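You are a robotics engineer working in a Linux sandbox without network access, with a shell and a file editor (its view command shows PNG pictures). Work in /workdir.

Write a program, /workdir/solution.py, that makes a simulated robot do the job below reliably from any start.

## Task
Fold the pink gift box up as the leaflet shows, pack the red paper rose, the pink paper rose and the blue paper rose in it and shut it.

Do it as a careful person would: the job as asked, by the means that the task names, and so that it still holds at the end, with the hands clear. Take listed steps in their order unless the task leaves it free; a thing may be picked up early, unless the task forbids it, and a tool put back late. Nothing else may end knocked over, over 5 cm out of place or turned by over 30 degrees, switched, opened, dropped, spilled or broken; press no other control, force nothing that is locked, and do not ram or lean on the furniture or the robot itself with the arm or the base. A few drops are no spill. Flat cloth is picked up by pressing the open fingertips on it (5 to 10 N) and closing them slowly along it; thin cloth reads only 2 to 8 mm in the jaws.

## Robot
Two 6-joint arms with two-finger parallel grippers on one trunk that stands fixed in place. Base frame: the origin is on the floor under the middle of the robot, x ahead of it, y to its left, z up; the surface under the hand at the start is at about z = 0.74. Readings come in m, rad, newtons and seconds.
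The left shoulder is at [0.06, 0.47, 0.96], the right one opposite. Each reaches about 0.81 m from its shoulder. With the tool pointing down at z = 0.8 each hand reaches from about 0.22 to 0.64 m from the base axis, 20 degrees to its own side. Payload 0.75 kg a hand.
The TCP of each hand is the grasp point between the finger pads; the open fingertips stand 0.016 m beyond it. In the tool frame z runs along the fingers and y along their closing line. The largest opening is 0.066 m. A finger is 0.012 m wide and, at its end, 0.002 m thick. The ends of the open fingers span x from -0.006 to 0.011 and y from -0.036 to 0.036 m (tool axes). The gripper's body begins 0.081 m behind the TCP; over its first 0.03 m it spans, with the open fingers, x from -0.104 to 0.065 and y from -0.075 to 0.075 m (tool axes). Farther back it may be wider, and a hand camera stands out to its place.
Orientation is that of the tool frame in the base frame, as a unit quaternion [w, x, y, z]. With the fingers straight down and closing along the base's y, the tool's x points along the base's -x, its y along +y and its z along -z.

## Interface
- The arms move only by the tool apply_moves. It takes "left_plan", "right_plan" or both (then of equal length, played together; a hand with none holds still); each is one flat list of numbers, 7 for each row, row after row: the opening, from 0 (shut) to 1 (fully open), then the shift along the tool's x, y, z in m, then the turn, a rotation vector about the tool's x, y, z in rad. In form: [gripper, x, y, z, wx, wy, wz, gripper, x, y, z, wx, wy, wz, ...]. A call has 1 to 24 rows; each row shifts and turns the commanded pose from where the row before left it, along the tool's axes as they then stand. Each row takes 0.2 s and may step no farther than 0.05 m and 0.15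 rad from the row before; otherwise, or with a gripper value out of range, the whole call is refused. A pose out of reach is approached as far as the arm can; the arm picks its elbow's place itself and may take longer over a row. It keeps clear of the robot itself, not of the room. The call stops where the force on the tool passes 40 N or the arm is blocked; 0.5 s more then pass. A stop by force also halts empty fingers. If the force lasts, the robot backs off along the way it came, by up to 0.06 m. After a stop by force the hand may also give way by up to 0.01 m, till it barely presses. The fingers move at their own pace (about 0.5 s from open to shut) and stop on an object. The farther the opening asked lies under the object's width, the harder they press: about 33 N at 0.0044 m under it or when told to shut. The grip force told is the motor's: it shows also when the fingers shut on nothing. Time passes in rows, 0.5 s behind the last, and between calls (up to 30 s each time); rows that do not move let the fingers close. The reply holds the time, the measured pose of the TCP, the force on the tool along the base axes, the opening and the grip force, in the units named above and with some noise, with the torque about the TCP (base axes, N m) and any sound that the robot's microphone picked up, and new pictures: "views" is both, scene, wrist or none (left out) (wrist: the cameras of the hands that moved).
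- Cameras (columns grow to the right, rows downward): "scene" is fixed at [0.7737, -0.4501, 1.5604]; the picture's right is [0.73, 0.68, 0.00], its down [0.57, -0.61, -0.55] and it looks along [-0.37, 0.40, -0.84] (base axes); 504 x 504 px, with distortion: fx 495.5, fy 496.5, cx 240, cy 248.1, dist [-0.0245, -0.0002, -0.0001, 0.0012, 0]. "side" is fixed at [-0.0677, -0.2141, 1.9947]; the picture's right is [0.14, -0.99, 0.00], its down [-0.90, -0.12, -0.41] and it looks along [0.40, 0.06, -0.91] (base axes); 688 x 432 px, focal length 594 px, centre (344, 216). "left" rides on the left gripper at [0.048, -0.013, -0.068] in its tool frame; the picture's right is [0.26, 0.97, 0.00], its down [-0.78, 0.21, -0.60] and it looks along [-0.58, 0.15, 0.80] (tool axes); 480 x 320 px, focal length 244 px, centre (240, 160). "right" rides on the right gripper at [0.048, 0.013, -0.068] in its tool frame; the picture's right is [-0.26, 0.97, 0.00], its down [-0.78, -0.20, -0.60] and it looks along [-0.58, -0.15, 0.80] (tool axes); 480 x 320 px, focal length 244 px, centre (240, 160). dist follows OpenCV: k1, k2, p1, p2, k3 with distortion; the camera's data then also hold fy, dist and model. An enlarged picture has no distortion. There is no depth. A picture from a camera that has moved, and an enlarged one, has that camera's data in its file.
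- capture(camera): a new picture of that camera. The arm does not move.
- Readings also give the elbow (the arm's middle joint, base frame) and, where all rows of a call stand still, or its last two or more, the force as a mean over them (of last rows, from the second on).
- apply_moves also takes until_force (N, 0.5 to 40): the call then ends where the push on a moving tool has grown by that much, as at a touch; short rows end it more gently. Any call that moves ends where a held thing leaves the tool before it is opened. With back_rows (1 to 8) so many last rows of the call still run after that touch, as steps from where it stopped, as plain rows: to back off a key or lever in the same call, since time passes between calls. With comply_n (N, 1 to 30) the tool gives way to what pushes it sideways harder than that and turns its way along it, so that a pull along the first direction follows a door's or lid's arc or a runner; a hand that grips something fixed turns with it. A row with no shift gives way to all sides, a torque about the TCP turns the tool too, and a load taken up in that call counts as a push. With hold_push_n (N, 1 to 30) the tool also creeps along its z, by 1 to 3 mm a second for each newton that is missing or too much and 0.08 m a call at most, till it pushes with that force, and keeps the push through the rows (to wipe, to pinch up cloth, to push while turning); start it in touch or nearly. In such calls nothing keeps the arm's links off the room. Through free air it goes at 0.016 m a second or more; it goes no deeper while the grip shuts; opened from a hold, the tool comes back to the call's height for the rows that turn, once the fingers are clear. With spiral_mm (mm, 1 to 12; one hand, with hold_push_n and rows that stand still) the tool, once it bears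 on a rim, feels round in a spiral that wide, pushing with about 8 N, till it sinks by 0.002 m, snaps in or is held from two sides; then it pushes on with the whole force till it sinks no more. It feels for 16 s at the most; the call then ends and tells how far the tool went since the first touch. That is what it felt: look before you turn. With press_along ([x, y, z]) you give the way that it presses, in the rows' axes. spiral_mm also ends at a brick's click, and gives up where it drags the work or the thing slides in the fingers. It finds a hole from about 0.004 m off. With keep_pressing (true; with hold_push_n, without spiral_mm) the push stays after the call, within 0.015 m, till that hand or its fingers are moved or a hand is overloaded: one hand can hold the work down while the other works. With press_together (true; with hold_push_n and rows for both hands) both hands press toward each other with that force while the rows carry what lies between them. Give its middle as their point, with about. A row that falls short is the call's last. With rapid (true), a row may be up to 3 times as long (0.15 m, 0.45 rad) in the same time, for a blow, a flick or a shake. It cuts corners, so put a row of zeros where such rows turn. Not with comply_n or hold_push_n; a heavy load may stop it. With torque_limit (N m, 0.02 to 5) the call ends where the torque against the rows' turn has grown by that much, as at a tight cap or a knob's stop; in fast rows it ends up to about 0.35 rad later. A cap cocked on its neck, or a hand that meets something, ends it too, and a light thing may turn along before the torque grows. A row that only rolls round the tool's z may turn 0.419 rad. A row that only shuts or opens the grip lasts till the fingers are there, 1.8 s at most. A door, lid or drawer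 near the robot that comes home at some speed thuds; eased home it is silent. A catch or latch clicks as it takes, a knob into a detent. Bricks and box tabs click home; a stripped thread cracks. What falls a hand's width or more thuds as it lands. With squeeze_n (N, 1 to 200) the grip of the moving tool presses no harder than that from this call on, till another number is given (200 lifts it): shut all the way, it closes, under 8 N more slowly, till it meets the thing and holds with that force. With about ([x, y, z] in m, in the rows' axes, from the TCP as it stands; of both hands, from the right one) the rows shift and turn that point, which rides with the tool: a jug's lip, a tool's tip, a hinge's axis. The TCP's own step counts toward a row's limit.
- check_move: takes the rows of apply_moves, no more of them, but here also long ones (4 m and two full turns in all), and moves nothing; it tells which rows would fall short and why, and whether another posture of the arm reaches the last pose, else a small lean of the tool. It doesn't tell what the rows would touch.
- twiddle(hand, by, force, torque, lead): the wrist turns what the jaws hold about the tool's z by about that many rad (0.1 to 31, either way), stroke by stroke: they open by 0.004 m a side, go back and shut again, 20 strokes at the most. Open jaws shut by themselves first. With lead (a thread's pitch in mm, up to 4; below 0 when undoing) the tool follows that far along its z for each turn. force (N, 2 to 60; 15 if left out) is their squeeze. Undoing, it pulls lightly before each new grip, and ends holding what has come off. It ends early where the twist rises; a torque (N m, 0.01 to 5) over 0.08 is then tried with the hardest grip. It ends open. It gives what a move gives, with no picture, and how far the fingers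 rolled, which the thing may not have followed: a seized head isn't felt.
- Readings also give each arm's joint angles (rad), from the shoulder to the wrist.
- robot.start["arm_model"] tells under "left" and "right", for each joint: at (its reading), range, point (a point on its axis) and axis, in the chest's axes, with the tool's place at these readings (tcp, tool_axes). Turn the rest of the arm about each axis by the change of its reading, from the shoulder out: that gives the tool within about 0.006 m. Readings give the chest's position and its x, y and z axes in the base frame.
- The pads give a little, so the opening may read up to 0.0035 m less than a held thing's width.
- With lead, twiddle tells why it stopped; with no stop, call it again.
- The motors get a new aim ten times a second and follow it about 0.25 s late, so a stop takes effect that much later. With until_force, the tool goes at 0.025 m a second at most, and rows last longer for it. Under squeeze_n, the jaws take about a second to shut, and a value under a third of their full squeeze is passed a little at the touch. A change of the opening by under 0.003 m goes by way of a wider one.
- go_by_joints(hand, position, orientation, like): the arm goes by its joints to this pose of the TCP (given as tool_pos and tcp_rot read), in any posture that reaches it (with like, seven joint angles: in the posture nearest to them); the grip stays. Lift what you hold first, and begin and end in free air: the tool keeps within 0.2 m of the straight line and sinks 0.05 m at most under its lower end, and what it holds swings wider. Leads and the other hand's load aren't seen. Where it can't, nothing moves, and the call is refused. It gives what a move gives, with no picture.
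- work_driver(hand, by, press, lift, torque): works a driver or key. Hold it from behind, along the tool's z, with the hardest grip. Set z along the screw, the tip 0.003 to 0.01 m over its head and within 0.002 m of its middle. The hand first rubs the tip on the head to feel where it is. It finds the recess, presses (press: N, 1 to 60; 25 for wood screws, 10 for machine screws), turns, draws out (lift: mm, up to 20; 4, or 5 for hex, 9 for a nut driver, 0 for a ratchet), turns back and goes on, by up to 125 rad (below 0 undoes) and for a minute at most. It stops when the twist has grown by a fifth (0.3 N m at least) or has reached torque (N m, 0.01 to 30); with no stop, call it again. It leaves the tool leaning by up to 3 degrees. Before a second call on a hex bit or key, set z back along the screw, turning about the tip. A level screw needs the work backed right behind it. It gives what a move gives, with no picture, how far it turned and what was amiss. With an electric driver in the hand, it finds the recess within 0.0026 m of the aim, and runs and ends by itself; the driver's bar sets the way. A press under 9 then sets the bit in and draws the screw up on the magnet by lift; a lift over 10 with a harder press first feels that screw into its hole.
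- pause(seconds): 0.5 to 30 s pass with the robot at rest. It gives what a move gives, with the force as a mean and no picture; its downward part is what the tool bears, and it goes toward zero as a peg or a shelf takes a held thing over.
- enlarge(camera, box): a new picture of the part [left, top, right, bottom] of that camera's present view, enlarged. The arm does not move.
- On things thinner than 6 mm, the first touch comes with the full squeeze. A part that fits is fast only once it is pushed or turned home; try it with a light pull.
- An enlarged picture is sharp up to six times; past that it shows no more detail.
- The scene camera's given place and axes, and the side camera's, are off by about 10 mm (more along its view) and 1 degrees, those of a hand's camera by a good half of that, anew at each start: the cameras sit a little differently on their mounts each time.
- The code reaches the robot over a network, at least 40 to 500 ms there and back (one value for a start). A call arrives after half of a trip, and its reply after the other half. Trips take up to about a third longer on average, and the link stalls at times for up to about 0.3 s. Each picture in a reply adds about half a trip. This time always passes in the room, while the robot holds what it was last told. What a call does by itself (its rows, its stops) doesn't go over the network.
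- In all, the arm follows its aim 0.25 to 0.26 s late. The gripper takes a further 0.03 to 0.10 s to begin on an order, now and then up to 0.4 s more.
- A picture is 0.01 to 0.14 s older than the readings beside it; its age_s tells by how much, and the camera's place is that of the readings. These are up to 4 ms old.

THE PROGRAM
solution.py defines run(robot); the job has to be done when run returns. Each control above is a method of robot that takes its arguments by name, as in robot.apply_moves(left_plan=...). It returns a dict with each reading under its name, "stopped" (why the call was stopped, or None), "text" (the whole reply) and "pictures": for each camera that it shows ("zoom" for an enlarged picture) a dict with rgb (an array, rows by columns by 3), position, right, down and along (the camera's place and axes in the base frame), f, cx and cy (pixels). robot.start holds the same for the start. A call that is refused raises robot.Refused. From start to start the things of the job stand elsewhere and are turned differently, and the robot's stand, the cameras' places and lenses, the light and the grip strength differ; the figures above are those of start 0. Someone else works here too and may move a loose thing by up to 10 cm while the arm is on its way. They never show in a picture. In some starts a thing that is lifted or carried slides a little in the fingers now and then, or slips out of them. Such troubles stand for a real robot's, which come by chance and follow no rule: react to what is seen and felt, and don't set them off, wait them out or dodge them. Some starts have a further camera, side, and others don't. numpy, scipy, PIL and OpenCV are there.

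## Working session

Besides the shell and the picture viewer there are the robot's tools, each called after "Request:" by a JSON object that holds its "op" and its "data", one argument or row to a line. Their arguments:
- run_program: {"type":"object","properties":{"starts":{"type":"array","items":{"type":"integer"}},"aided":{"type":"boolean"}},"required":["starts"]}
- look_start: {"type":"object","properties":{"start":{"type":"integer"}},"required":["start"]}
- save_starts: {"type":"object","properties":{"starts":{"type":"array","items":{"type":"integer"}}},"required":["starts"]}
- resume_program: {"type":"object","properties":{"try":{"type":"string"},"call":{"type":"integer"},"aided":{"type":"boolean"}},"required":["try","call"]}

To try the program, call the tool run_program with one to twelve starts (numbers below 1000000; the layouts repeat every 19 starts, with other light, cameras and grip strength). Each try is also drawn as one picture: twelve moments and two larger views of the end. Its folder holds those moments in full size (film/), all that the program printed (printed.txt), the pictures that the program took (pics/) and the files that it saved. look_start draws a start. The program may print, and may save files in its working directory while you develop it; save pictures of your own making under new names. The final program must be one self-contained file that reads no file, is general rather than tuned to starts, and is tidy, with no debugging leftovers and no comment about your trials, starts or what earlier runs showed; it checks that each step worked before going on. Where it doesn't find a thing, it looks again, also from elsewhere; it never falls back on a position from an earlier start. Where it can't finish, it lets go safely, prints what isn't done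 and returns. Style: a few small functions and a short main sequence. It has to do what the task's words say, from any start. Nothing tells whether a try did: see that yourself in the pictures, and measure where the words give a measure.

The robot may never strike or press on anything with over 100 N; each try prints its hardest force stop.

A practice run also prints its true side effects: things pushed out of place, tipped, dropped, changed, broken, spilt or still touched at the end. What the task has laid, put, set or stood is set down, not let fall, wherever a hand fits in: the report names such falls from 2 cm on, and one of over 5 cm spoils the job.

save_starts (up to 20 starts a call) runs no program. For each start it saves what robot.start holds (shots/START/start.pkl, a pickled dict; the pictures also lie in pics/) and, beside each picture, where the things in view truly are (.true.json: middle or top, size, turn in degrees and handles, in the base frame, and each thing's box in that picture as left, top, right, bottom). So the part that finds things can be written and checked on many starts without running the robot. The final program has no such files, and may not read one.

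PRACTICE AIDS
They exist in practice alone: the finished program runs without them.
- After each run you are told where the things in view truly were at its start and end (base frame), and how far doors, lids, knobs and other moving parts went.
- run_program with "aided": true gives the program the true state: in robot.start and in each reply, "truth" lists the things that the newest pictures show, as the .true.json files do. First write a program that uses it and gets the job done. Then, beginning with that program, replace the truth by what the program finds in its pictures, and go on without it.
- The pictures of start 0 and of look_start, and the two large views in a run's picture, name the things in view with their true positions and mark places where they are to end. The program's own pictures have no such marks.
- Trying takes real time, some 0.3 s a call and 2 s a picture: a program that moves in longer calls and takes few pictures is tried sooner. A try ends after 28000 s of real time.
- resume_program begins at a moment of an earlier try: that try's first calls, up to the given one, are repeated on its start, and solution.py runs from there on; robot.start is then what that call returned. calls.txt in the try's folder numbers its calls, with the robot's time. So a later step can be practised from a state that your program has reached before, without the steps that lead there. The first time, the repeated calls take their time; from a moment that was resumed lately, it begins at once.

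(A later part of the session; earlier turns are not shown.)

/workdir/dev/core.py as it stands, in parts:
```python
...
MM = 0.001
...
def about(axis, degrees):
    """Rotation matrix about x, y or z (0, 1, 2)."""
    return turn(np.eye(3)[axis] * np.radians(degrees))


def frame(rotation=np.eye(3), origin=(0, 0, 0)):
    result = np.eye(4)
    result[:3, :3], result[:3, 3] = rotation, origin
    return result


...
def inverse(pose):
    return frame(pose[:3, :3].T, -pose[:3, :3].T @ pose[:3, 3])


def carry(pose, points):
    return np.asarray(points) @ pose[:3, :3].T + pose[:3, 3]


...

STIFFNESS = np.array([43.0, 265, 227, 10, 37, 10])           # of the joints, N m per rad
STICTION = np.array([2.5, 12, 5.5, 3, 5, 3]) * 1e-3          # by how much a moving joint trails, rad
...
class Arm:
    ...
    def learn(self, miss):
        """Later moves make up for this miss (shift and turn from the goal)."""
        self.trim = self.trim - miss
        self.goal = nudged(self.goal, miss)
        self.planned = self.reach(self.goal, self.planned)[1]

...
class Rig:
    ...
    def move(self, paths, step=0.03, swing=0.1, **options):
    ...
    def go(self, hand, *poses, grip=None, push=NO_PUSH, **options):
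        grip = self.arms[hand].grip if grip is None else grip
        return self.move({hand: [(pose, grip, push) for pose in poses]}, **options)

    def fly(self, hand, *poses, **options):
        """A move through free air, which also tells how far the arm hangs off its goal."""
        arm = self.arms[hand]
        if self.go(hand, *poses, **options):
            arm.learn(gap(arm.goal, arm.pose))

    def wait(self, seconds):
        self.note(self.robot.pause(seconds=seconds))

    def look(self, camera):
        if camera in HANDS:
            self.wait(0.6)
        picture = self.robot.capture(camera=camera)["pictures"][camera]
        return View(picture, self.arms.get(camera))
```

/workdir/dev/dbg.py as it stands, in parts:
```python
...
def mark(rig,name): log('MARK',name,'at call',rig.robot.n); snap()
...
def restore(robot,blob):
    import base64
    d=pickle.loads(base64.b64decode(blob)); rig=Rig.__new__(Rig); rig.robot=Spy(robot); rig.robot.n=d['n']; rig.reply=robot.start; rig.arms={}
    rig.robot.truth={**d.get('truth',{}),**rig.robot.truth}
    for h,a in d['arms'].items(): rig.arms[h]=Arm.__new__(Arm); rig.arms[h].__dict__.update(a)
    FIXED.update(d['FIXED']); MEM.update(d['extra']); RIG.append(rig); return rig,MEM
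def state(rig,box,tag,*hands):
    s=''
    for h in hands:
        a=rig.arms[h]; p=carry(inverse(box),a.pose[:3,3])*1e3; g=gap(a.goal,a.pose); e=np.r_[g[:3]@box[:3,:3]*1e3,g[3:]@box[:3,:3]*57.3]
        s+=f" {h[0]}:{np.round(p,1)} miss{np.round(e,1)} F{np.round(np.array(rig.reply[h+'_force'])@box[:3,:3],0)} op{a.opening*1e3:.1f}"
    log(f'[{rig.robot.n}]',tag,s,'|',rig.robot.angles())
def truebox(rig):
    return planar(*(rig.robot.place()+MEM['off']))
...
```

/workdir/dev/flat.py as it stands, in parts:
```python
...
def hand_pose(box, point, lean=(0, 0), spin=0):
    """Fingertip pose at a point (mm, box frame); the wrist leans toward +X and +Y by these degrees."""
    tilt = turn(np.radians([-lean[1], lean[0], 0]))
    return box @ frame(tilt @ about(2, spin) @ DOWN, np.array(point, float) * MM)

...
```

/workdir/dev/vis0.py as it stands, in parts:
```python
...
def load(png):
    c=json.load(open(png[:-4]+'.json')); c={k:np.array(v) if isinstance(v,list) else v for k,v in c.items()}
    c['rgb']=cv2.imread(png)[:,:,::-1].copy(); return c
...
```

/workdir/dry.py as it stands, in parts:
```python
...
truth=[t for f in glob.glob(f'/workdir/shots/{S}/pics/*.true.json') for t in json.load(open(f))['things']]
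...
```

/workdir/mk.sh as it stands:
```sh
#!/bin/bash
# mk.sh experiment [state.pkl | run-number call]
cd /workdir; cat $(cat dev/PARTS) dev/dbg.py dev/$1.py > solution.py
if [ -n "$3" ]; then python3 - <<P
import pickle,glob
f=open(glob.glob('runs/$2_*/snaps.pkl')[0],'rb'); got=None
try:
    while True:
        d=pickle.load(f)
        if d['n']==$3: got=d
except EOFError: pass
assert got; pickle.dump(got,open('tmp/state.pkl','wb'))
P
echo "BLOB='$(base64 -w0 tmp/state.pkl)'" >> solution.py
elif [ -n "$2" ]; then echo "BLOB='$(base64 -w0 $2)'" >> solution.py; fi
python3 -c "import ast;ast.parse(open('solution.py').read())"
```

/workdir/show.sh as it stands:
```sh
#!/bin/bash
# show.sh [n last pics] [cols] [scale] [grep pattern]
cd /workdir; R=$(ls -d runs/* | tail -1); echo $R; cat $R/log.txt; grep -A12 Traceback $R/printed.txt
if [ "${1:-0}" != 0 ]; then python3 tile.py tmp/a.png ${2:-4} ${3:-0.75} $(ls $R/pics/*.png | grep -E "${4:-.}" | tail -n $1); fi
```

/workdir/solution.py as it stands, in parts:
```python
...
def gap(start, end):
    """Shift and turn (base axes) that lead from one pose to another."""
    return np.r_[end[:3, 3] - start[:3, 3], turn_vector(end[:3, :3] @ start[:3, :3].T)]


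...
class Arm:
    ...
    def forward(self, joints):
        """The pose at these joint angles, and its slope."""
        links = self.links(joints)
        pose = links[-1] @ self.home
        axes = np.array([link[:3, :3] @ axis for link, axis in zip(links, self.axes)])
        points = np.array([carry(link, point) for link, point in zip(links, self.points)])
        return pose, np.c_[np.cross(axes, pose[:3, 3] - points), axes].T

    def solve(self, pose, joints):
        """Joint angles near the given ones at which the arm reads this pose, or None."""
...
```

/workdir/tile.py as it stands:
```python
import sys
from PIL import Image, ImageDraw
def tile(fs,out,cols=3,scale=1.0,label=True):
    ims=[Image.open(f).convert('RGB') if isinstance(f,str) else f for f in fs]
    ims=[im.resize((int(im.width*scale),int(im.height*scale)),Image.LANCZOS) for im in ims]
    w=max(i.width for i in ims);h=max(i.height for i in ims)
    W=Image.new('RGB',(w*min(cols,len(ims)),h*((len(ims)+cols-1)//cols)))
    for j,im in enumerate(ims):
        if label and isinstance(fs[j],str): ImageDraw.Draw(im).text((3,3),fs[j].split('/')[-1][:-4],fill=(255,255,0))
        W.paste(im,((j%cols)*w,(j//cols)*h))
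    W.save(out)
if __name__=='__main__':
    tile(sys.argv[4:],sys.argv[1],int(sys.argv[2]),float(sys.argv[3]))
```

```bash
cd /workdir && ./show.sh | grep -v ^view | sed 's/ op0.*box=/ /'
```

```text
runs/020_start1
(array([ 0.3586, -0.0629, -0.1606]), np.float64(0.6698460527583983), np.float64(2.442499293409011)) [array([-0.0151, -0.0008, -0.0001,  0.0452, -0.0085,  0.0242, -0.0027,  0.001 ,  0.0034,  0.0007,  0.0003,  0.0009, -0.0109,  0.0039, -0.0026,  0.004 ,  0.0001, -0.0098]), array([-0.0053,  0.0006, -0.    ,  0.0108, -0.0173, -0.0167, -0.0048, -0.0034, -0.0013, -0.0007, -0.0003,  0.0013, -0.0033,  0.0029,  0.0068,  0.0056, -0.0007, -0.0007])]
off [ 0.0046 -0.0019 -0.0035]
MARK cal at call 45
[46] far  l:[-2.  23.5 52.3] miss[-2.   3.5 -7.7  1.1  0.9  0. ] F[-4.  4.  1.] [0.354, -0.061, 0.741],171.0,0
[47] rnd  l:[ 5.3 30.9 61.6] miss[ 2.8  0.5 -2.4  0.2 -0.2  0.2] F[ 6. -6. -3.] [0.354, -0.061, 0.741],171.0,0
[48] rnd  l:[-8.3 23.7 62. ] miss[-0.8 -2.1 -2.4 -0.2  0.2 -0.5] F[ 6. -5. -3.] [0.354, -0.061, 0.741],171.0,0
[49] rnd  l:[-9.7 17.2 53.9] miss[-1.3  0.5 -0.3  0.2  0.1  0.1] F[-5.  4.  0.] [0.354, -0.061, 0.741],171.0,0
[50] rnd  l:[-10.2  16.   55.6] miss[-1.4  0.6 -4.5  0.2  0.4 -0.1] F[ 6. -6. -3.] [0.354, -0.061, 0.741],171.0,0
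[51] rnd  l:[-33.   -9.   53.8] miss[-4.5 -1.4 -4.1  0.1  0.1 -0.3] F[ 1. -1.  1.] [0.354, -0.061, 0.741],171.0,0
[53] f0  l:[-1.1 19.4  5. ] miss[-1.1 -0.6  1.  -0.1 -0.  -0.1] F[-4.  4.  2.] [0.354, -0.061, 0.741],171.0,0
[54] f8  l:[-0.9 19.2  3.6] miss[-0.9 -0.8 -0.4  1.  -1.2 -1.6] F[-3.  1. 12.] [0.354, -0.061, 0.741],171.0,0
[55] f16  l:[-0.8 19.1  3.6] miss[-0.8 -0.9 -0.4  1.9 -2.4 -2.6] F[-2.  1. 22.] [0.354, -0.061, 0.741],171.0,0
[56] f24  l:[-0.6 19.2  3.6] miss[-0.6 -0.8 -0.4  3.1 -3.6 -3.6] F[ 1. -4. 34.] [0.354, -0.061, 0.741],171.0,0
[57] f0  l:[-1.6 14.9  6.1] miss[-1.6 -5.1  2.1 -0.1 -0.5 -0.6] F[-2.  2.  2.] [0.354, -0.062, 0.742],171.0,0
[58] up  l:[-2.6 14.7 56.8] miss[-2.6 -5.3 -3.2  0.4  0.4 -0.7] F[ 1. -0. -3.] [0.354, -0.062, 0.742],171.0,0
[59] far  l:[-38.8  37.2  48.4] miss[ 1.2 -2.8 -1.6  0.6  0.  -0.5] F[ 4. -6. -3.] [0.354, -0.062, 0.742],171.0,0
[60] rnd  l:[-12.1  33.9  47.3] miss[ 0.7  3.   1.8 -0.2 -0.1  0.2] F[-4.  4.  0.] [0.354, -0.062, 0.742],171.0,0
[61] rnd  l:[-44.7  18.8  52.9] miss[-1.7 -0.7  0.9  0.  -0.1 -0.2] F[ 4. -7. -3.] [0.354, -0.062, 0.742],171.0,0
[62] rnd  l:[-37.8  30.2  49. ] miss[ 1.2  1.6  0.2 -0.  -0.3  0.1] F[ 4. -6. -3.] [0.354, -0.062, 0.742],171.0,0
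[63] rnd  l:[-32.5  52.5  55.7] miss[ 2.1  0.8  1.9  0.  -0.4  0.3] F[ 4. -7. -2.] [0.354, -0.062, 0.742],171.0,0
[64] rnd  l:[-30.1  29.2  63.8] miss[-2.6  0.2  2.8 -0.2 -0.   0.2] F[-2.  5.  1.] [0.354, -0.062, 0.742],171.0,0
[66] f0  l:[-40.4  40.5   5.3] miss[-0.4  0.5  1.3 -0.3 -0.2 -0.4] F[-4.  5.  5.] [0.355, -0.062, 0.741],171.0,0
[67] f8  l:[-39.5  39.8   4.8] miss[ 0.5 -0.2  0.8 -0.3  0.1  0.2] F[-3.  4. 14.] [0.355, -0.063, 0.741],171.0,0
[68] f16  l:[-39.6  39.9   4.8] miss[ 0.4 -0.1  0.8 -0.4  0.6  0.3] F[ 1. -2. 17.] [0.355, -0.063, 0.741],171.0,0
[69] f24  l:[-39.7  40.2   4.8] miss[ 0.3  0.2  0.8 -0.3  0.7  0.5] F[ 3. -3. 24.] [0.355, -0.063, 0.741],171.0,0
[70] f0  l:[-39.4  39.    5.2] miss[ 0.6 -1.   1.2 -0.3  0.1  0.1] F[-1.  1.  3.] [0.355, -0.064, 0.741],171.0,0
[71] up  l:[-41.   40.   47.2] miss[-1.  -0.  -2.8  0.1  0.4 -0.2] F[-0.  1. -4.] [0.355, -0.063, 0.741],171.0,0
[73] far  r:[ -2.5 -24.2  59. ] miss[-2.5 -4.2 -1.  -1.1  0.5  0.4] F[-3. -4.  2.] [0.355, -0.063, 0.741],171.0,0
[74] rnd  r:[  1.4 -16.9  47.6] miss[ 1.3 -0.2 -0.6 -0.   0.1 -0.3] F[-3. -4.  2.] [0.355, -0.063, 0.741],171.0,0
[75] rnd  r:[  1.  -11.4  39.1] miss[-0.3 -0.9 -1.1 -0.1  0.1 -0.2] F[-4. -4.  2.] [0.355, -0.063, 0.741],171.0,0
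[76] rnd  r:[-10.7  -9.7  63.2] miss[ 0.4  2.9  0.1  0.2  0.3 -0.4] F[ 3.  5. -3.] [0.355, -0.063, 0.741],171.0,0
[77] rnd  r:[  0.6 -23.6  69.1] miss[ 1.   1.9 -0.2  0.2  0.4 -0.6] F[ 3.  5. -4.] [0.355, -0.063, 0.741],171.0,0
[78] rnd  r:[  7.8 -11.2  51. ] miss[-1.4 -0.9 -1.4 -0.1  0.  -0.3] F[-4. -4.  1.] [0.355, -0.063, 0.741],171.0,0
[80] f0  r:[ -0.9 -20.    4.7] miss[-0.9 -0.   0.7  0.2  0.2  0.1] F[-4. -5.  7.] [0.356, -0.062, 0.741],171.0,0
[81] f8  r:[ -0.7 -19.8   4.2] miss[-0.7  0.2  0.2  0.  -0.5  0.6] F[-4. -6. 17.] [0.356, -0.062, 0.741],171.0,0
[82] f16  r:[ -0.7 -19.7   4.1] miss[-0.7  0.3  0.1 -0.7 -1.3  1.5] F[-3. -5. 28.] [0.356, -0.062, 0.741],171.0,0
[83] f24  r:[ -0.6 -19.7   4.2] miss[-0.6  0.3  0.2 -0.8 -1.8  2.2] F[-2. -2. 33.] [0.356, -0.062, 0.741],171.0,0
[84] f0  r:[ -0.6 -17.4   4.7] miss[-0.6  2.6  0.7  0.3 -0.2  0. ] F[-1. -2.  3.] [0.356, -0.06, 0.741],171.0,0
[85] up  r:[ -3.8 -19.4  56.9] miss[-3.8  0.6 -3.1 -0.2  0.5  0.3] F[-1.  1. -4.] [0.356, -0.06, 0.741],171.0,0
[86] far  r:[-41.  -38.8  49.7] miss[-1.   1.2 -0.3 -0.1 -0.1 -0.2] F[ 2.  6. -2.] [0.356, -0.06, 0.741],171.0,0
[87] rnd  r:[-29.3 -38.2  49. ] miss[ 0.8 -3.   0.1 -0.4 -0.2  0.2] F[-2. -5.  1.] [0.356, -0.06, 0.741],171.0,0
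[88] rnd  r:[-40.4 -39.   34.2] miss[ 1.3  0.8  1.3  0.2 -0.  -0.2] F[-0.  1.  3.] [0.356, -0.06, 0.741],171.0,0
[89] rnd  r:[-42.1 -34.6  63.6] miss[ 0.7 -2.3 -1.1 -0.4  0.   0.2] F[ 0. -1. -4.] [0.356, -0.06, 0.741],171.0,0
[90] rnd  r:[-18.5 -38.9  42. ] miss[ 0.5 -1.   0.3 -0.  -0.1  0.1] F[-2. -4.  2.] [0.356, -0.06, 0.741],171.0,0
[91] rnd  r:[-39.  -39.   42.8] miss[ 0.6  0.8  1.4 -0.   0.2  0.1] F[ 1.  4. -3.] [0.356, -0.06, 0.741],171.0,0
[93] f0  r:[-39.1 -39.1   6. ] miss[ 0.9  0.9  2.  -0.2 -0.2  0.2] F[-1. -6.  6.] [0.357, -0.059, 0.741],171.0,0
[94] f8  r:[-38.8 -38.6   5.6] miss[ 1.2  1.4  1.6 -0.1 -0.1 -0.2] F[-1. -5. 14.] [0.357, -0.059, 0.741],170.0,0
[95] f16  r:[-38.4 -38.5   5.5] miss[ 1.6  1.5  1.5 -0.1  0.1 -0.4] F[-1. -1. 24.] [0.357, -0.059, 0.741],170.0,0
[96] f24  r:[-38.3 -38.7   5.5] miss[ 1.7  1.3  1.5  0.1  0.4 -0.9] F[ 2.  3. 28.] [0.357, -0.059, 0.741],170.0,0
[97] f0  r:[-38.8 -38.    5.7] miss[ 1.2  2.   1.7 -0.1 -0.1  0.2] F[-0. -4.  6.] [0.357, -0.058, 0.741],170.0,0
[98] up  r:[-40.9 -39.   49.8] miss[-0.9  1.  -0.2 -0.4 -0.1  0.4] F[ 0.  1. -4.] [0.357, -0.058, 0.742],171.0,0
MARK end at call 99
```

```bash
cd /workdir && cat > tmp/fitk.py <<'E'
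import pickle,runpy,os,glob,sys,numpy as np
from scipy.optimize import least_squares
os.chdir('/workdir/tmp'); G=runpy.run_path('/workdir/solution.py'); np.set_printoptions(precision=2,suppress=True,linewidth=200)
def snaps(r):
    f=open(glob.glob(f'/workdir/runs/{r}_*/snaps.pkl')[0],'rb'); o={}
    try:
        while True: d=pickle.load(f); o[d['n']]=d
    except EOFError: return o
S=snaps('020'); gap=G['gap']
def arm(n,h):
    A=G['Arm'].__new__(G['Arm']); A.__dict__.update(S[n]['arms'][h]); return A
for h,n0 in (('left',53),('left',66),('right',80),('right',93)):
    A=arm(n0,h); J=A.forward(A.joints)[1]; e0=np.linalg.solve(J,gap(A.aim,A.reading))
    for k in (1,2,3):
        B=arm(n0+k,h); e=np.linalg.solve(J,gap(B.aim,B.reading))-e0; t=J.T@np.r_[B.load[:3]-A.load[:3],0,0,0]; t0=J.T@np.r_[0,0,8*k,0,0,0]
        print(h,'e',e*1e3,'tau',t,'nominal',t0,'dq',(B.joints-A.joints)*1e3)
E
python3 tmp/fitk.py
```

```text
left e [  6.14 -12.73 -24.22  13.34  -0.9    5.7 ] tau [ 0.68 -6.36 -4.1   0.93 -0.74  0.02] nominal [ 0.   -4.68 -2.5   0.51 -0.26  0.01] dq [  6.   3. -13. -35.   5.   4.]
left e [ 12.75 -32.17 -38.32  32.76 -11.25  11.87] tau [  0.53 -12.59  -7.72   1.61  -1.31   0.04] nominal [ 0.   -9.35 -5.    1.01 -0.51  0.02] dq [ 14.   2. -14. -68.   0.   9.]
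left e [ 19.95 -50.38 -57.21  42.06 -16.06  27.06] tau [  0.89 -20.79 -13.42   2.76  -2.63   0.07] nominal [  0.   -14.03  -7.5    1.52  -0.77   0.04] dq [  21.    0.  -20. -110.    0.   26.]
left e [ -1.06 -11.27 -20.83  -6.77  -6.77   3.8 ] tau [-0.28 -5.49 -3.34 -0.21 -0.9  -0.01] nominal [ 0.   -4.42 -2.43 -0.12 -0.57 -0.01] dq [ 0.  5. -9.  4.  7.  5.]
left e [ -3.92 -26.85 -35.63  -2.27 -15.22  -8.35] tau [ 0.02 -8.88 -7.19 -0.31 -2.59 -0.03] nominal [ 0.   -8.83 -4.86 -0.23 -1.14 -0.01] dq [ -3.   5. -12.  23.  13.  -9.]
left e [ -4.02 -43.43 -47.   -14.18 -27.74  -6.17] tau [ -0.47 -12.88  -9.92  -0.53  -3.41  -0.04] nominal [  0.   -13.25  -7.29  -0.35  -1.71  -0.02] dq [ -3.   5. -14.  25.  16.  -9.]
right e [  3.77 -14.33  -9.43  22.76  -7.65  -0.34] tau [-0.06 -4.91 -2.46  0.39  0.1   0.01] nominal [ 0.   -3.84 -2.08  0.33  0.04  0.01] dq [ 3.  0.  0. -9. -7. -4.]
right e [  9.12 -29.33 -25.5    1.87  -8.92  37.69] tau [ -0.24 -10.2   -5.55   0.87   0.01   0.03] nominal [ 0.   -7.68 -4.16  0.67  0.08  0.02] dq [  9.   0.  -5. -55. -11.  26.]
right e [  9.69 -44.26 -34.8   31.08  -9.48  27.7 ] tau [ -0.23 -13.38  -8.26   1.28  -0.31   0.05] nominal [  0.   -11.53  -6.25   1.     0.12   0.04] dq [ 10.  -1.  -7. -70. -12.  26.]
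right e [ -0.62 -11.06 -11.36 -13.57 -10.31   3.38] tau [ 0.15 -3.61 -2.26 -0.17 -0.54 -0.01] nominal [ 0.   -3.6  -1.97 -0.17 -0.37 -0.01] dq [ 0.  4. -1.  2.  2.  6.]
right e [ -2.48 -23.5  -22.38 -19.45 -18.73  -4.77] tau [ 0.43 -9.27 -6.49 -0.47 -1.74 -0.02] nominal [ 0.   -7.21 -3.94 -0.34 -0.74 -0.01] dq [-2.  4. -3. 12.  3.  0.]
right e [ -4.07 -37.26 -31.53 -26.06 -28.23  -5.66] tau [  0.34 -11.83  -9.53  -0.72  -2.79  -0.03] nominal [  0.   -10.81  -5.92  -0.51  -1.11  -0.02] dq [-4.  4. -5. 23.  3. -3.]
```

```bash
cd /workdir && sed -i 's/np.array(\[43.0, 265, 227, 10, 37, 10\]) /np.array([50.0, 320, 240, 45, 110, 20])/' dev/core.py && sed -i "s/ op{a.opening\*1e3:.1f}\"/ op{a.opening*1e3:.1f},{rig.reply[h+'_gripper_force']:.0f}N\"/" dev/dbg.py && cat > dev/e7.py <<'E'
def hinge_frame(box,point,outward):
    """x outward across the hinge, z up; origin on the table under the hinge"""
    return box@frame(about(2,outward),np.r_[point,0]*MM)
def straddle(hinge,spin,inner,outer,force=0):
    """inner, outer: (x,z) mm of the two fingertips"""
    inner,outer=np.array(inner,float),np.array(outer,float); d=outer-inner; m=(inner+outer)/2
    pose=hand_pose(hinge,(m[0],0,m[1]),(-np.degrees(np.arctan2(d[1],d[0])),0),spin)
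    F=np.array([0,0,-force]); at=carry(hinge,np.array([inner[0],0,inner[1]])*MM)-pose[:3,3]
    return pose,min(1,np.linalg.norm(d)/66),np.r_[F,np.cross(at,F)]
def run(robot):
    rig,ex=restore(robot,BLOB); h='right'; arm=rig.arms[h]
    box=truebox(rig); hg=hinge_frame(box,(-71.5,0),180); sp=-90; L=43.2
    def st(t):
        p=inverse(hg)@arm.pose; a,b=sorted([carry(p,[0,s*arm.opening/2,0])[[0,2]]*1e3 for s in (1,-1)],key=lambda x:x[0])
        state(rig,box,f'{t} in{np.round(a,1)} out{np.round(b,1)}',h)
    S=lambda *a: straddle(hg,sp,*a)
    rig.fly(h,S((-18,62.5),(48,60))[0],S((-18,14.5),(48,10))[0],grip=1)
    rig.move({h:[S((-18,4),(48,0),0)]}); st('down')
    rig.move({h:[S((-18,2.5),(48,-.5),22)]}); st('press')
    rig.move({h:[S((-17,2.5),(L-1,0),22)]}); st('close')
    for a in (2,5,10,15,20,30,40,50):
        c,s=np.cos(np.radians(a)),np.sin(np.radians(a))
        rig.move({h:[S((-16+8*a/50,2.5),(L*c-1,L*s),22)]}); st(f'a{a}')
        if a in (15,50): rig.look(h)
    mark(rig,'end')
E
./mk.sh e7 020 99; python3 dry.py 1 2>&1 | tail -3
```

```text
dry ok
```

Request:
{"op": "resume_program", "data": {
  "try": "020_start1",
  "call": 99,
  "aided": true
}}

```text
start 1: the program ran to its end; ended at 163 s after 16 calls; force stops 0; side effects: gift is still touched; picture: runs/021_start1/film.png
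truly, at the start (base frame, m): pink gift box middle [0.354, -0.061, 0.741], turned 171.0 degrees; paper rose middle [0.533, 0.154, 0.753], turned -14.0 degrees; pink gift box inside top [0.354, -0.063, 0.743], turned 171.0 degrees; paper rose middle [0.345, 0.172, 0.754], turned 61.0 degrees; paper rose middle [0.631, 0.075, 0.754], turned 99.0 degrees; glue applicator middle [0.52, 0.275, 0.804], turned -90.0 degrees; fringed pompom middle [0.39, 0.3, 0.751], turned 90.0 degrees; pink gift box inner wall middle [0.378, 0.084, 0.741], turned to 0.0 degrees (shut 90.0, open 0.0); pink gift box wall top middle [0.374, 0.06, 0.741], turned to 0.0 degrees (shut 90.0, open 0.0); pink gift box back wall middle [0.338, -0.158, 0.741], turned to -0.0 degrees (shut 90.0, open 0.0); pink gift box right back ear middle [0.247, -0.143, 0.741], turned to 0.0 degrees (shut 90.0, open 0.0); pink gift box front wall middle [0.37, 0.036, 0.741], turned to -0.0 degrees (shut 90.0, open 0.0); pink gift box right front ear middle [0.278, 0.052, 0.741], turned to -0.0 degrees (shut 90.0, open 0.0); pink gift box right side middle [0.262, -0.047, 0.741], turned to -0.0 degrees (shut 90.0, open 0.0); pink gift box left back ear middle [0.43, -0.173, 0.741], turned to 0.0 degrees (shut 90.0, open 0.0); pink gift box lid middle [0.324, -0.25, 0.741], turned to 0.0 degrees (shut 90.0, open 0.0)
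truly, at the end (base frame, m): pink gift box middle [0.359, -0.06, 0.741], turned 171.0 degrees; paper rose middle [0.533, 0.154, 0.753], turned -14.0 degrees; pink gift box inside top [0.359, -0.061, 0.743], turned 171.0 degrees; paper rose middle [0.345, 0.172, 0.754], turned 61.0 degrees; paper rose middle [0.631, 0.075, 0.754], turned 99.0 degrees; pink gift box right side middle [0.267, -0.044, 0.743], turned to 4.7 degrees (shut 90.0, open 0.0); pink gift box right front ear middle [0.284, 0.055, 0.743], turned to 0.0 degrees (shut 90.0, open 0.0); pink gift box right back ear middle [0.251, -0.141, 0.743], turned to 0.2 degrees (shut 90.0, open 0.0); pink gift box front wall middle [0.375, 0.037, 0.742], turned to 0.2 degrees (shut 90.0, open 0.0); pink gift box back wall middle [0.343, -0.156, 0.742], turned to 0.2 degrees (shut 90.0, open 0.0); pink gift box wall top middle [0.379, 0.062, 0.742], turned to -0.0 degrees (shut 90.0, open 0.0); pink gift box inner wall middle [0.383, 0.086, 0.742], turned to -0.0 degrees (shut 90.0, open 0.0); pink gift box left side middle [0.451, -0.075, 0.742], turned to 0.1 degrees (shut 90.0, open 0.0); pink gift box left front ear middle [0.467, 0.024, 0.742], turned to -0.0 degrees (shut 90.0, open 0.0); pink gift box left back ear middle [0.435, -0.171, 0.742], turned to 0.1 degrees (shut 90.0, open 0.0); pink gift box right lid wing middle [0.245, -0.237, 0.741], turned to 0.0 degrees (shut 90.0, open 0.0)
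truly, parts that move: pink gift box inner wall turns from 90 (shut) to 0 (open) degrees: 0 at the start, 0 to 0 on the way, -0 at the end; pink gift box wall top turns from 90 (shut) to 0 (open) degrees: 0 at the start, 0 to 0 on the way, -0 at the end; pink gift box back wall turns from 90 (shut) to 0 (open) degrees: -0 at the start, -0 to 0.2 on the way, 0.2 at the end; pink gift box right back ear turns from 90 (shut) to 0 (open) degrees: 0 at the start, 0 to 0.2 on the way, 0.2 at the end; pink gift box front wall turns from 90 (shut) to 0 (open) degrees: -0 at the start, -0 to 0.2 on the way, 0.2 at the end; pink gift box right front ear turns from 90 (shut) to 0 (open) degrees: -0 at the start, -0 to -0 on the way, 0 at the end; pink gift box right side turns from 90 (shut) to 0 (open) degrees: -0 at the start, -0 to 22.8 on the way, 4.7 at the end; pink gift box left back ear turns from 90 (shut) to 0 (open) degrees: 0 at the start, 0 to 0.1 on the way, 0.1 at the end
```

```bash
cd /workdir && ./show.sh 2 2 1 | sed 's/ r:.*miss/ /'
```

```text
runs/021_start1
[101] down in[-17.6   4.1] out[48.2 -0.4]  [-0.3  0.5 -0.2  0.2 -0.4  0.3] F[-0.  1.  5.] op65.9,0N | Rs=0.3 RB=0.2 box=[0.357, -0.058, 0.741],171.0,0
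[102] press in[-17.7   3.8] out[48.1  0.5]  [-0.2  0.5  1.2  0.3 -0.3  0.3] F[ 0.  0. 28.] op65.9,0N | Rs=0.3 RB=0.2 box=[0.357, -0.058, 0.741],171.0,0
[103] close in[-17.4   4. ] out[43.7  1.1]  [-0.5  0.2  1.3  0.1 -0.3  0.3] F[-1. -4. 24.] op61.2,8N | Rs=0.7 RB=0.2 box=[0.356, -0.058, 0.741],171.0,0
[104] a2 in[-17.5   3.9] out[43.9  2.8]  [ 0.1  0.2  1.4  0.2 -0.1  0.3] F[-1. -4. 25.] op61.4,10N | Rs=3.0 RB=0.2 box=[0.356, -0.058, 0.741],171.0,0
[105] a5 in[-17.3   3.9] out[43.8  4.8]  [ 0.1  0.1  1.3  0.3 -0.4  0.3] F[-1. -4. 23.] op61.1,12N | Rs=5.8 RB=0.2 box=[0.356, -0.058, 0.741],171.0,0
[106] a10 in[-17.1   4.3] out[43.1  9.2]  [ 0.6  0.   1.8  0.5 -0.4  0.2] F[-1. -3. 23.] op60.4,11N | Rs=11.3 RB=0.2 box=[0.356, -0.058, 0.741],171.0,0
[107] a15 in[-17.1   4. ] out[42.1 12.8]  [ 1.  -0.1  1.5  0.2 -0.6  0.3] F[-2. -5. 25.] op59.8,17N | Rs=16.5 RB=0.2 box=[0.356, -0.058, 0.741],171.0,0
[110] a20 in[-17.1   4.1] out[40.7 17.2]  [ 1.6 -0.   2.   0.1 -0.5  0.3] F[-2. -6. 26.] op59.3,15N | Rs=22.8 RB=0.2 box=[0.356, -0.058, 0.741],171.0,0
[111] a30 in[-11.9   4.1] out[34.9 22.3]  [ 1.1 -0.6  1.2  0.1 -0.7  0.4] F[-2. -5. 24.] op50.2,0N | Rs=4.7 RB=0.2 fw=0.2 bw=0.2 box=[0.36, -0.059, 0.741],170.0,0
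[112] a40 in[-11.6   4.2] out[29.  28.2]  [ 2.5 -0.6  1.1  0.  -0.7  0.4] F[-3. -4. 24.] op47.1,0N | Rs=4.7 RB=0.2 fw=0.2 bw=0.2 box=[0.36, -0.059, 0.741],171.0,0
[113] a50 in[-11.6   4.8] out[25.6 36.7]  [ 2.4 -0.5  3.   0.  -0.8  0.4] F[-4. -6. 28.] op49.1,0N | Rs=4.7 RB=0.2 fw=0.2 bw=0.2 box=[0.36, -0.059, 0.741],171.0,0
MARK end at call 115
```

```bash
cd /workdir
cat > dev/fold.py <<'E'

def hinge_frame(box, point, outward):
    """x outward across the hinge, z up; origin on the table under the hinge"""
    return box @ frame(about(2, outward), np.r_[point, 0] * MM)

def straddle(hinge, spin, back, roll, opening, force=0, lift=0, pinch=0):
    """The inner fingertip stands on the card, back mm behind the hinge; the hand is rolled inward about it."""
    inner = np.array([-back, 0, 2.5 + lift])
    across = about(1, -roll)[:, 0]
    pose = hand_pose(hinge, inner + across * (opening / 2 + 1.4), (-roll, 0), spin)
    down = np.array([0, 0, -force])
    return pose, np.clip((opening - pinch) / 66, 0, 1), np.r_[down, np.cross(carry(hinge, inner * MM) - pose[:3, 3], down)]

def held_edge(depth, back, start, angle):
    """roll and opening at which the edge, met at the angle start, is at this angle"""
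    up = depth * np.sin(np.radians(start))
    x, z = depth * np.cos(np.radians(angle)) + back, depth * np.sin(np.radians(angle)) - 2.5
    return np.degrees(np.arctan2(z, x) - np.arcsin(up / np.hypot(x, z))), np.sqrt(x * x + z * z - up * up) - 0.08 * up - 1.4
E
echo "dev/core.py dev/vision.py dev/flat.py dev/fold.py" > dev/PARTS
cat > dev/e7.py <<'E'
def run(robot):
    rig,ex=restore(robot,BLOB); h='right'; arm=rig.arms[h]; P=22
    for name,pt,out,sp,L,top in (('right side',(-71.5,0),180,-90,43.2,138),):
        for k,a1 in enumerate((25,62,top)):
            box=truebox(rig); hg=hinge_frame(box,pt,out); a0=max(0,rig.robot.truth[name]['now'])
            def st(t):
                p=inverse(hg)@arm.pose; a,b=sorted([carry(p,[0,s*arm.opening/2,0])[[0,2]]*1e3 for s in (1,-1)],key=lambda x:x[0])
                state(rig,box,f'{t} in{np.round(a,1)} out{np.round(b,1)}',h)
            d=63-L*np.cos(np.radians(a0))
            S=lambda *a,**k: straddle(hg,sp,d,*a,**k)
            if k==0: rig.go(h,S(-4,66,lift=60)[0],grip=1)
            rig.fly(h,S(-4,66,lift=10)[0],grip=1)
            rig.move({h:[S(-4,66,lift=1.5),S(-3.5,66,P)]}); st('press')
            r,o=held_edge(L,d,a0,a0)
            rig.move({h:[S(-3.5,o,P,pinch=4)]*2}); st(f'close {r:.1f} {o:.1f}')
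            extra=arm.opening*1e3-o
            path=[(r,o+extra) for r,o in (held_edge(L,d+extra,a0,a) for a in np.linspace(a0,min(a1,70),6)[1:])]
            path=[held_edge(L,d+extra,a0,a) for a in np.linspace(a0,min(a1,70),6)[1:]]
            rig.move({h:[S(r,o,P,pinch=4) for r,o in path]}); st(f'lift {path[-1]}')
            if k==2:
                for a in (120,130,138):
                    o=(d+extra)*np.sin(np.radians(a))/np.sin(np.radians(a-30))+2
                    rig.move({h:[S(30,o,P,pinch=3)]*2}); st(f'over {a} {o:.1f}')
                rig.look(h); rig.wait(5); st('dwell')
                rig.move({h:[S(20,45,P),S(5,66,P),S(5,66,0,lift=8)]}); st('off')
            else:
                rig.wait(2); st('dwell')
                rig.move({h:[S(r,o,P,pinch=2) for r,o in path[3:1:-1]]+[S(0,66,P/2),S(-4,66,0,lift=8)]}); st('off')
    mark(rig,'end')
E
./mk.sh e7 020 99; python3 dry.py 1 2>&1 | tail -3
```

```text
    q=a.solve(a.aim,a.joints); assert q is not None,'reach'; a.joints=q
                                      ^^^^^^^^^^^^^
AssertionError: reach
```

Request:
{"op": "resume_program", "data": {
  "try": "020_start1",
  "call": 99,
  "aided": true
}}

```text
start 1: the program ran to its end; ended at 186 s after 24 calls; force stops 1, the hardest at 40 N; side effects: gift right side is still touched; picture: runs/022_start1/film.png
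truly, at the start (base frame, m): pink gift box middle [0.354, -0.061, 0.741], turned 171.0 degrees; paper rose middle [0.533, 0.154, 0.753], turned -14.0 degrees; pink gift box inside top [0.354, -0.063, 0.743], turned 171.0 degrees; paper rose middle [0.345, 0.172, 0.754], turned 61.0 degrees; paper rose middle [0.631, 0.075, 0.754], turned 99.0 degrees; glue applicator middle [0.52, 0.275, 0.804], turned -90.0 degrees; fringed pompom middle [0.39, 0.3, 0.751], turned 90.0 degrees; pink gift box inner wall middle [0.378, 0.084, 0.741], turned to 0.0 degrees (shut 90.0, open 0.0); pink gift box wall top middle [0.374, 0.06, 0.741], turned to 0.0 degrees (shut 90.0, open 0.0); pink gift box back wall middle [0.338, -0.158, 0.741], turned to -0.0 degrees (shut 90.0, open 0.0); pink gift box right back ear middle [0.247, -0.143, 0.741], turned to 0.0 degrees (shut 90.0, open 0.0); pink gift box front wall middle [0.37, 0.036, 0.741], turned to -0.0 degrees (shut 90.0, open 0.0); pink gift box right front ear middle [0.278, 0.052, 0.741], turned to -0.0 degrees (shut 90.0, open 0.0); pink gift box right side middle [0.262, -0.047, 0.741], turned to -0.0 degrees (shut 90.0, open 0.0); pink gift box left back ear middle [0.43, -0.173, 0.741], turned to 0.0 degrees (shut 90.0, open 0.0); pink gift box lid middle [0.324, -0.25, 0.741], turned to 0.0 degrees (shut 90.0, open 0.0)
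truly, at the end (base frame, m): pink gift box middle [0.368, -0.057, 0.742], turned 171.0 degrees; paper rose middle [0.533, 0.154, 0.753], turned -14.0 degrees; pink gift box inside top [0.368, -0.059, 0.743], turned 171.0 degrees; paper rose middle [0.345, 0.172, 0.754], turned 61.0 degrees; paper rose middle [0.631, 0.075, 0.754], turned 99.0 degrees; pink gift box right side middle [0.294, -0.046, 0.763], turned to 81.0 degrees (shut 90.0, open 0.0); pink gift box right front ear middle [0.309, 0.053, 0.763], turned to 0.1 degrees (shut 90.0, open 0.0); pink gift box right back ear middle [0.279, -0.143, 0.763], turned to 0.2 degrees (shut 90.0, open 0.0); pink gift box front wall middle [0.383, 0.04, 0.742], turned to 1.1 degrees (shut 90.0, open 0.0); pink gift box back wall middle [0.353, -0.155, 0.742], turned to 0.2 degrees (shut 90.0, open 0.0); pink gift box wall top middle [0.386, 0.064, 0.742], turned to -0.1 degrees (shut 90.0, open 0.0); pink gift box inner wall middle [0.39, 0.089, 0.743], turned to -0.1 degrees (shut 90.0, open 0.0); pink gift box left side middle [0.46, -0.071, 0.742], turned to 0.3 degrees (shut 90.0, open 0.0); pink gift box left front ear middle [0.475, 0.028, 0.742], turned to 0.3 degrees (shut 90.0, open 0.0); pink gift box left back ear middle [0.445, -0.168, 0.742], turned to 0.2 degrees (shut 90.0, open 0.0); pink gift box right lid wing middle [0.257, -0.237, 0.742], turned to 0.0 degrees (shut 90.0, open 0.0)
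truly, parts that move: pink gift box inner wall turns from 90 (shut) to 0 (open) degrees: 0 at the start, -0.1 to 0 on the way, -0.1 at the end; pink gift box wall top turns from 90 (shut) to 0 (open) degrees: 0 at the start, -0.1 to 0 on the way, -0.1 at the end; pink gift box back wall turns from 90 (shut) to 0 (open) degrees: -0 at the start, -0 to 0.3 on the way, 0.2 at the end; pink gift box right back ear turns from 90 (shut) to 0 (open) degrees: 0 at the start, 0 to 0.2 on the way, 0.2 at the end; pink gift box front wall turns from 90 (shut) to 0 (open) degrees: -0 at the start, -0 to 1.1 on the way, 1.1 at the end; pink gift box right front ear turns from 90 (shut) to 0 (open) degrees: -0 at the start, -0 to 0.1 on the way, 0.1 at the end; pink gift box right side turns from 90 (shut) to 0 (open) degrees: -0 at the start, -0 to 96.4 on the way, 81 at the end; pink gift box left back ear turns from 90 (shut) to 0 (open) degrees: 0 at the start, 0 to 0.2 on the way, 0.2 at the end
```

```bash
cd /workdir && ./show.sh 1 1 1 | sed 's/ r:.*miss/ /; s/np.float64//g'
```

```text
runs/022_start1
[102] press in[-18.4   3.8] out[47.4 -0.3]  [ 0.1  0.3  1.4  0.2 -0.  -0.2] F[-2. -4. 33.] op65.9,0N | Rs=0.3 RB=0.2 box=[0.357, -0.058, 0.741],171.0,0
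[103] close -2.3 61.6 in[-18.3   3.8] out[43.3  0.3]  [-0.2  0.3  1.5 -0.   0.3 -0.2] F[-2. -5. 26.] op61.7,13N | Rs=0.6 RB=0.2 box=[0.357, -0.058, 0.741],171.0,0
[104] lift ((14.733454158370911), (59.6789052758605)) in[-18.3   4. ] out[39.6 19.2]  [-0.2  0.1  1.1 -0.3 -0.  -0.2] F[-3. -6. 26.] op59.8,12N | Rs=27.1 RB=0.2 box=[0.357, -0.058, 0.741],171.0,0
[105] dwell in[-18.2   3.9] out[39.5 19.2]  [-0.3  0.1  1.1 -0.3  0.1 -0.2] F[-3. -6. 25.] op59.7,12N | Rs=27.1 RB=0.2 box=[0.357, -0.058, 0.741],171.0,0
[106] off in[-18.4   5.8] out[47.5  1.3]  [-0.  -1.1 -4.6 -0.5  0.1 -0.3] F[ 2.  7. -3.] op66.0,0N | Rs=10.5 RB=0.2 box=[0.356, -0.059, 0.741],171.0,0
[108] press in[-18.4   3.8] out[47.5  0.3]  [-0.7 -1.4  1.7 -0.2  0.4 -0.2] F[-2. -6. 24.] op66.0,0N | Rs=10.5 RB=0.2 bw=0.2 box=[0.356, -0.059, 0.741],171.0,0
[109] close -2.3 60.7 in[-17.6   4. ] out[43.1  1. ]  [-1.6 -1.4  1.9 -0.1  0.7 -0.2] F[-2. -6. 24.] op60.7,13N | Rs=10.8 RB=0.2 bw=0.2 box=[0.355, -0.059, 0.741],171.0,0
[110] lift ((32.7867079520029), (51.56985484874819)) in[-13.7   4.3] out[27.8 31.1]  [-4.7 -1.2  0.5 -0.8  0.   1. ] F[-7. -8. 25.] op49.4,5N | Rs=59.8 RB=0.2 fw=0.2 bw=0.2 box=[0.356, -0.059, 0.741],171.0,0
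[111] dwell in[-13.7   4.3] out[27.7 31.1]  [-4.6 -1.1  0.5 -0.7  0.1  0.9] F[-6. -8. 25.] op49.3,4N | Rs=60.0 RB=0.2 fw=0.2 bw=0.2 box=[0.356, -0.059, 0.741],171.0,0
[112] off in[-21.2   9.7] out[44.7  5.2]  [ 2.1  1.3 -0.6 -0.   0.1 -0.2] F[ 3.  7. -3.] op66.0,0N | Rs=30.0 RB=0.2 fw=0.2 box=[0.357, -0.058, 0.741],171.0,0
[114] press in[-23.7   3.8] out[42.2 -0. ]  [-0.5  1.5  1.5  0.2  0.2 -0.1] F[-1. -2. 26.] op66.0,0N | Rs=30.0 RB=0.2 fw=0.2 box=[0.357, -0.058, 0.741],171.0,0
[115] close -2.3 59.1 in[-20.4   3.8] out[38.8  0.5]  [-3.9  1.3  1.6  0.1  0.3  0.1] F[-2. -6. 24.] op59.2,13N | Rs=30.3 LF=0.3 RB=0.2 fw=0.4 bw=0.2 box=[0.354, -0.058, 0.741],171.0,0
[116] lift ((20.385484853813626), (48.10872498472064)) in[-15.8   4.2] out[24.8 19.2]  [-6.2  1.   0.3 -0.3 -0.1  0.8] F[-5. -6. 23.] op43.3,0N | Ls=0.2 Rs=70.6 LF=0.3 LB=0.2 RB=0.2 fw=1.0 bw=0.3 box=[0.355, -0.058, 0.741],171.0,0
[117] over 120 24.3 in[-8.7  4.2] out[ 8.3 14.3]  [-13.7   0.9   0.   -1.1   0.8   1.4] F[-6. -8. 26.] op19.8,0N | Ls=0.3 Rs=91.4 LF=0.4 LB=0.2 RB=0.2 fw=1.1 bw=0.3 box=[0.364, -0.059, 0.741],171.0,0
[118] over 130 22.0 in[-8.9  4.1] out[ 9.5 15.2]  [-15.1   1.1   1.   -1.1   1.    1.5] F[-8. -9. 30.] op21.5,0N | Ls=0.3 Rs=89.1 LF=0.4 LB=0.2 RB=0.2 fw=1.1 bw=0.3 box=[0.364, -0.059, 0.741],171.0,0
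[119] over 138 20.1 in[-8.7  4.1] out[ 5.  12.2]  [-13.8   1.1  -0.1  -1.    0.6   1.5] F[ -9. -10.  25.] op16.0,0N | Ls=0.3 Rs=96.4 LF=0.4 LB=0.2 RB=0.2 fw=1.1 bw=0.3 box=[0.364, -0.059, 0.741],172.0,0
[122] dwell in[-9.4  4.3] out[ 4.4 12.4]  [-13.2   1.6   0.1  -0.9   0.5   1.5] F[-7. -7. 25.] op16.0,0N | Ls=0.3 Rs=96.4 LF=0.4 LB=0.2 RB=0.2 fw=1.1 bw=0.3 box=[0.365, -0.058, 0.741],172.0,0
   call 123 STOPPED stopped in row 2 (right hand): the force on the tool passed its limit at 40 N (the readings are from after the stop); the commanded pose is now the measured one
[123] off in[-11.1   5. ] out[10.6 17.9]  [0. 0. 0. 0. 0. 0.] F[-2. -4.  0.] op25.3,2N | Ls=0.3 Rs=81.0 LF=0.3 LB=0.2 RB=0.2 fw=1.1 bw=0.2 box=[0.368, -0.057, 0.742],171.0,0
MARK end at call 123
```

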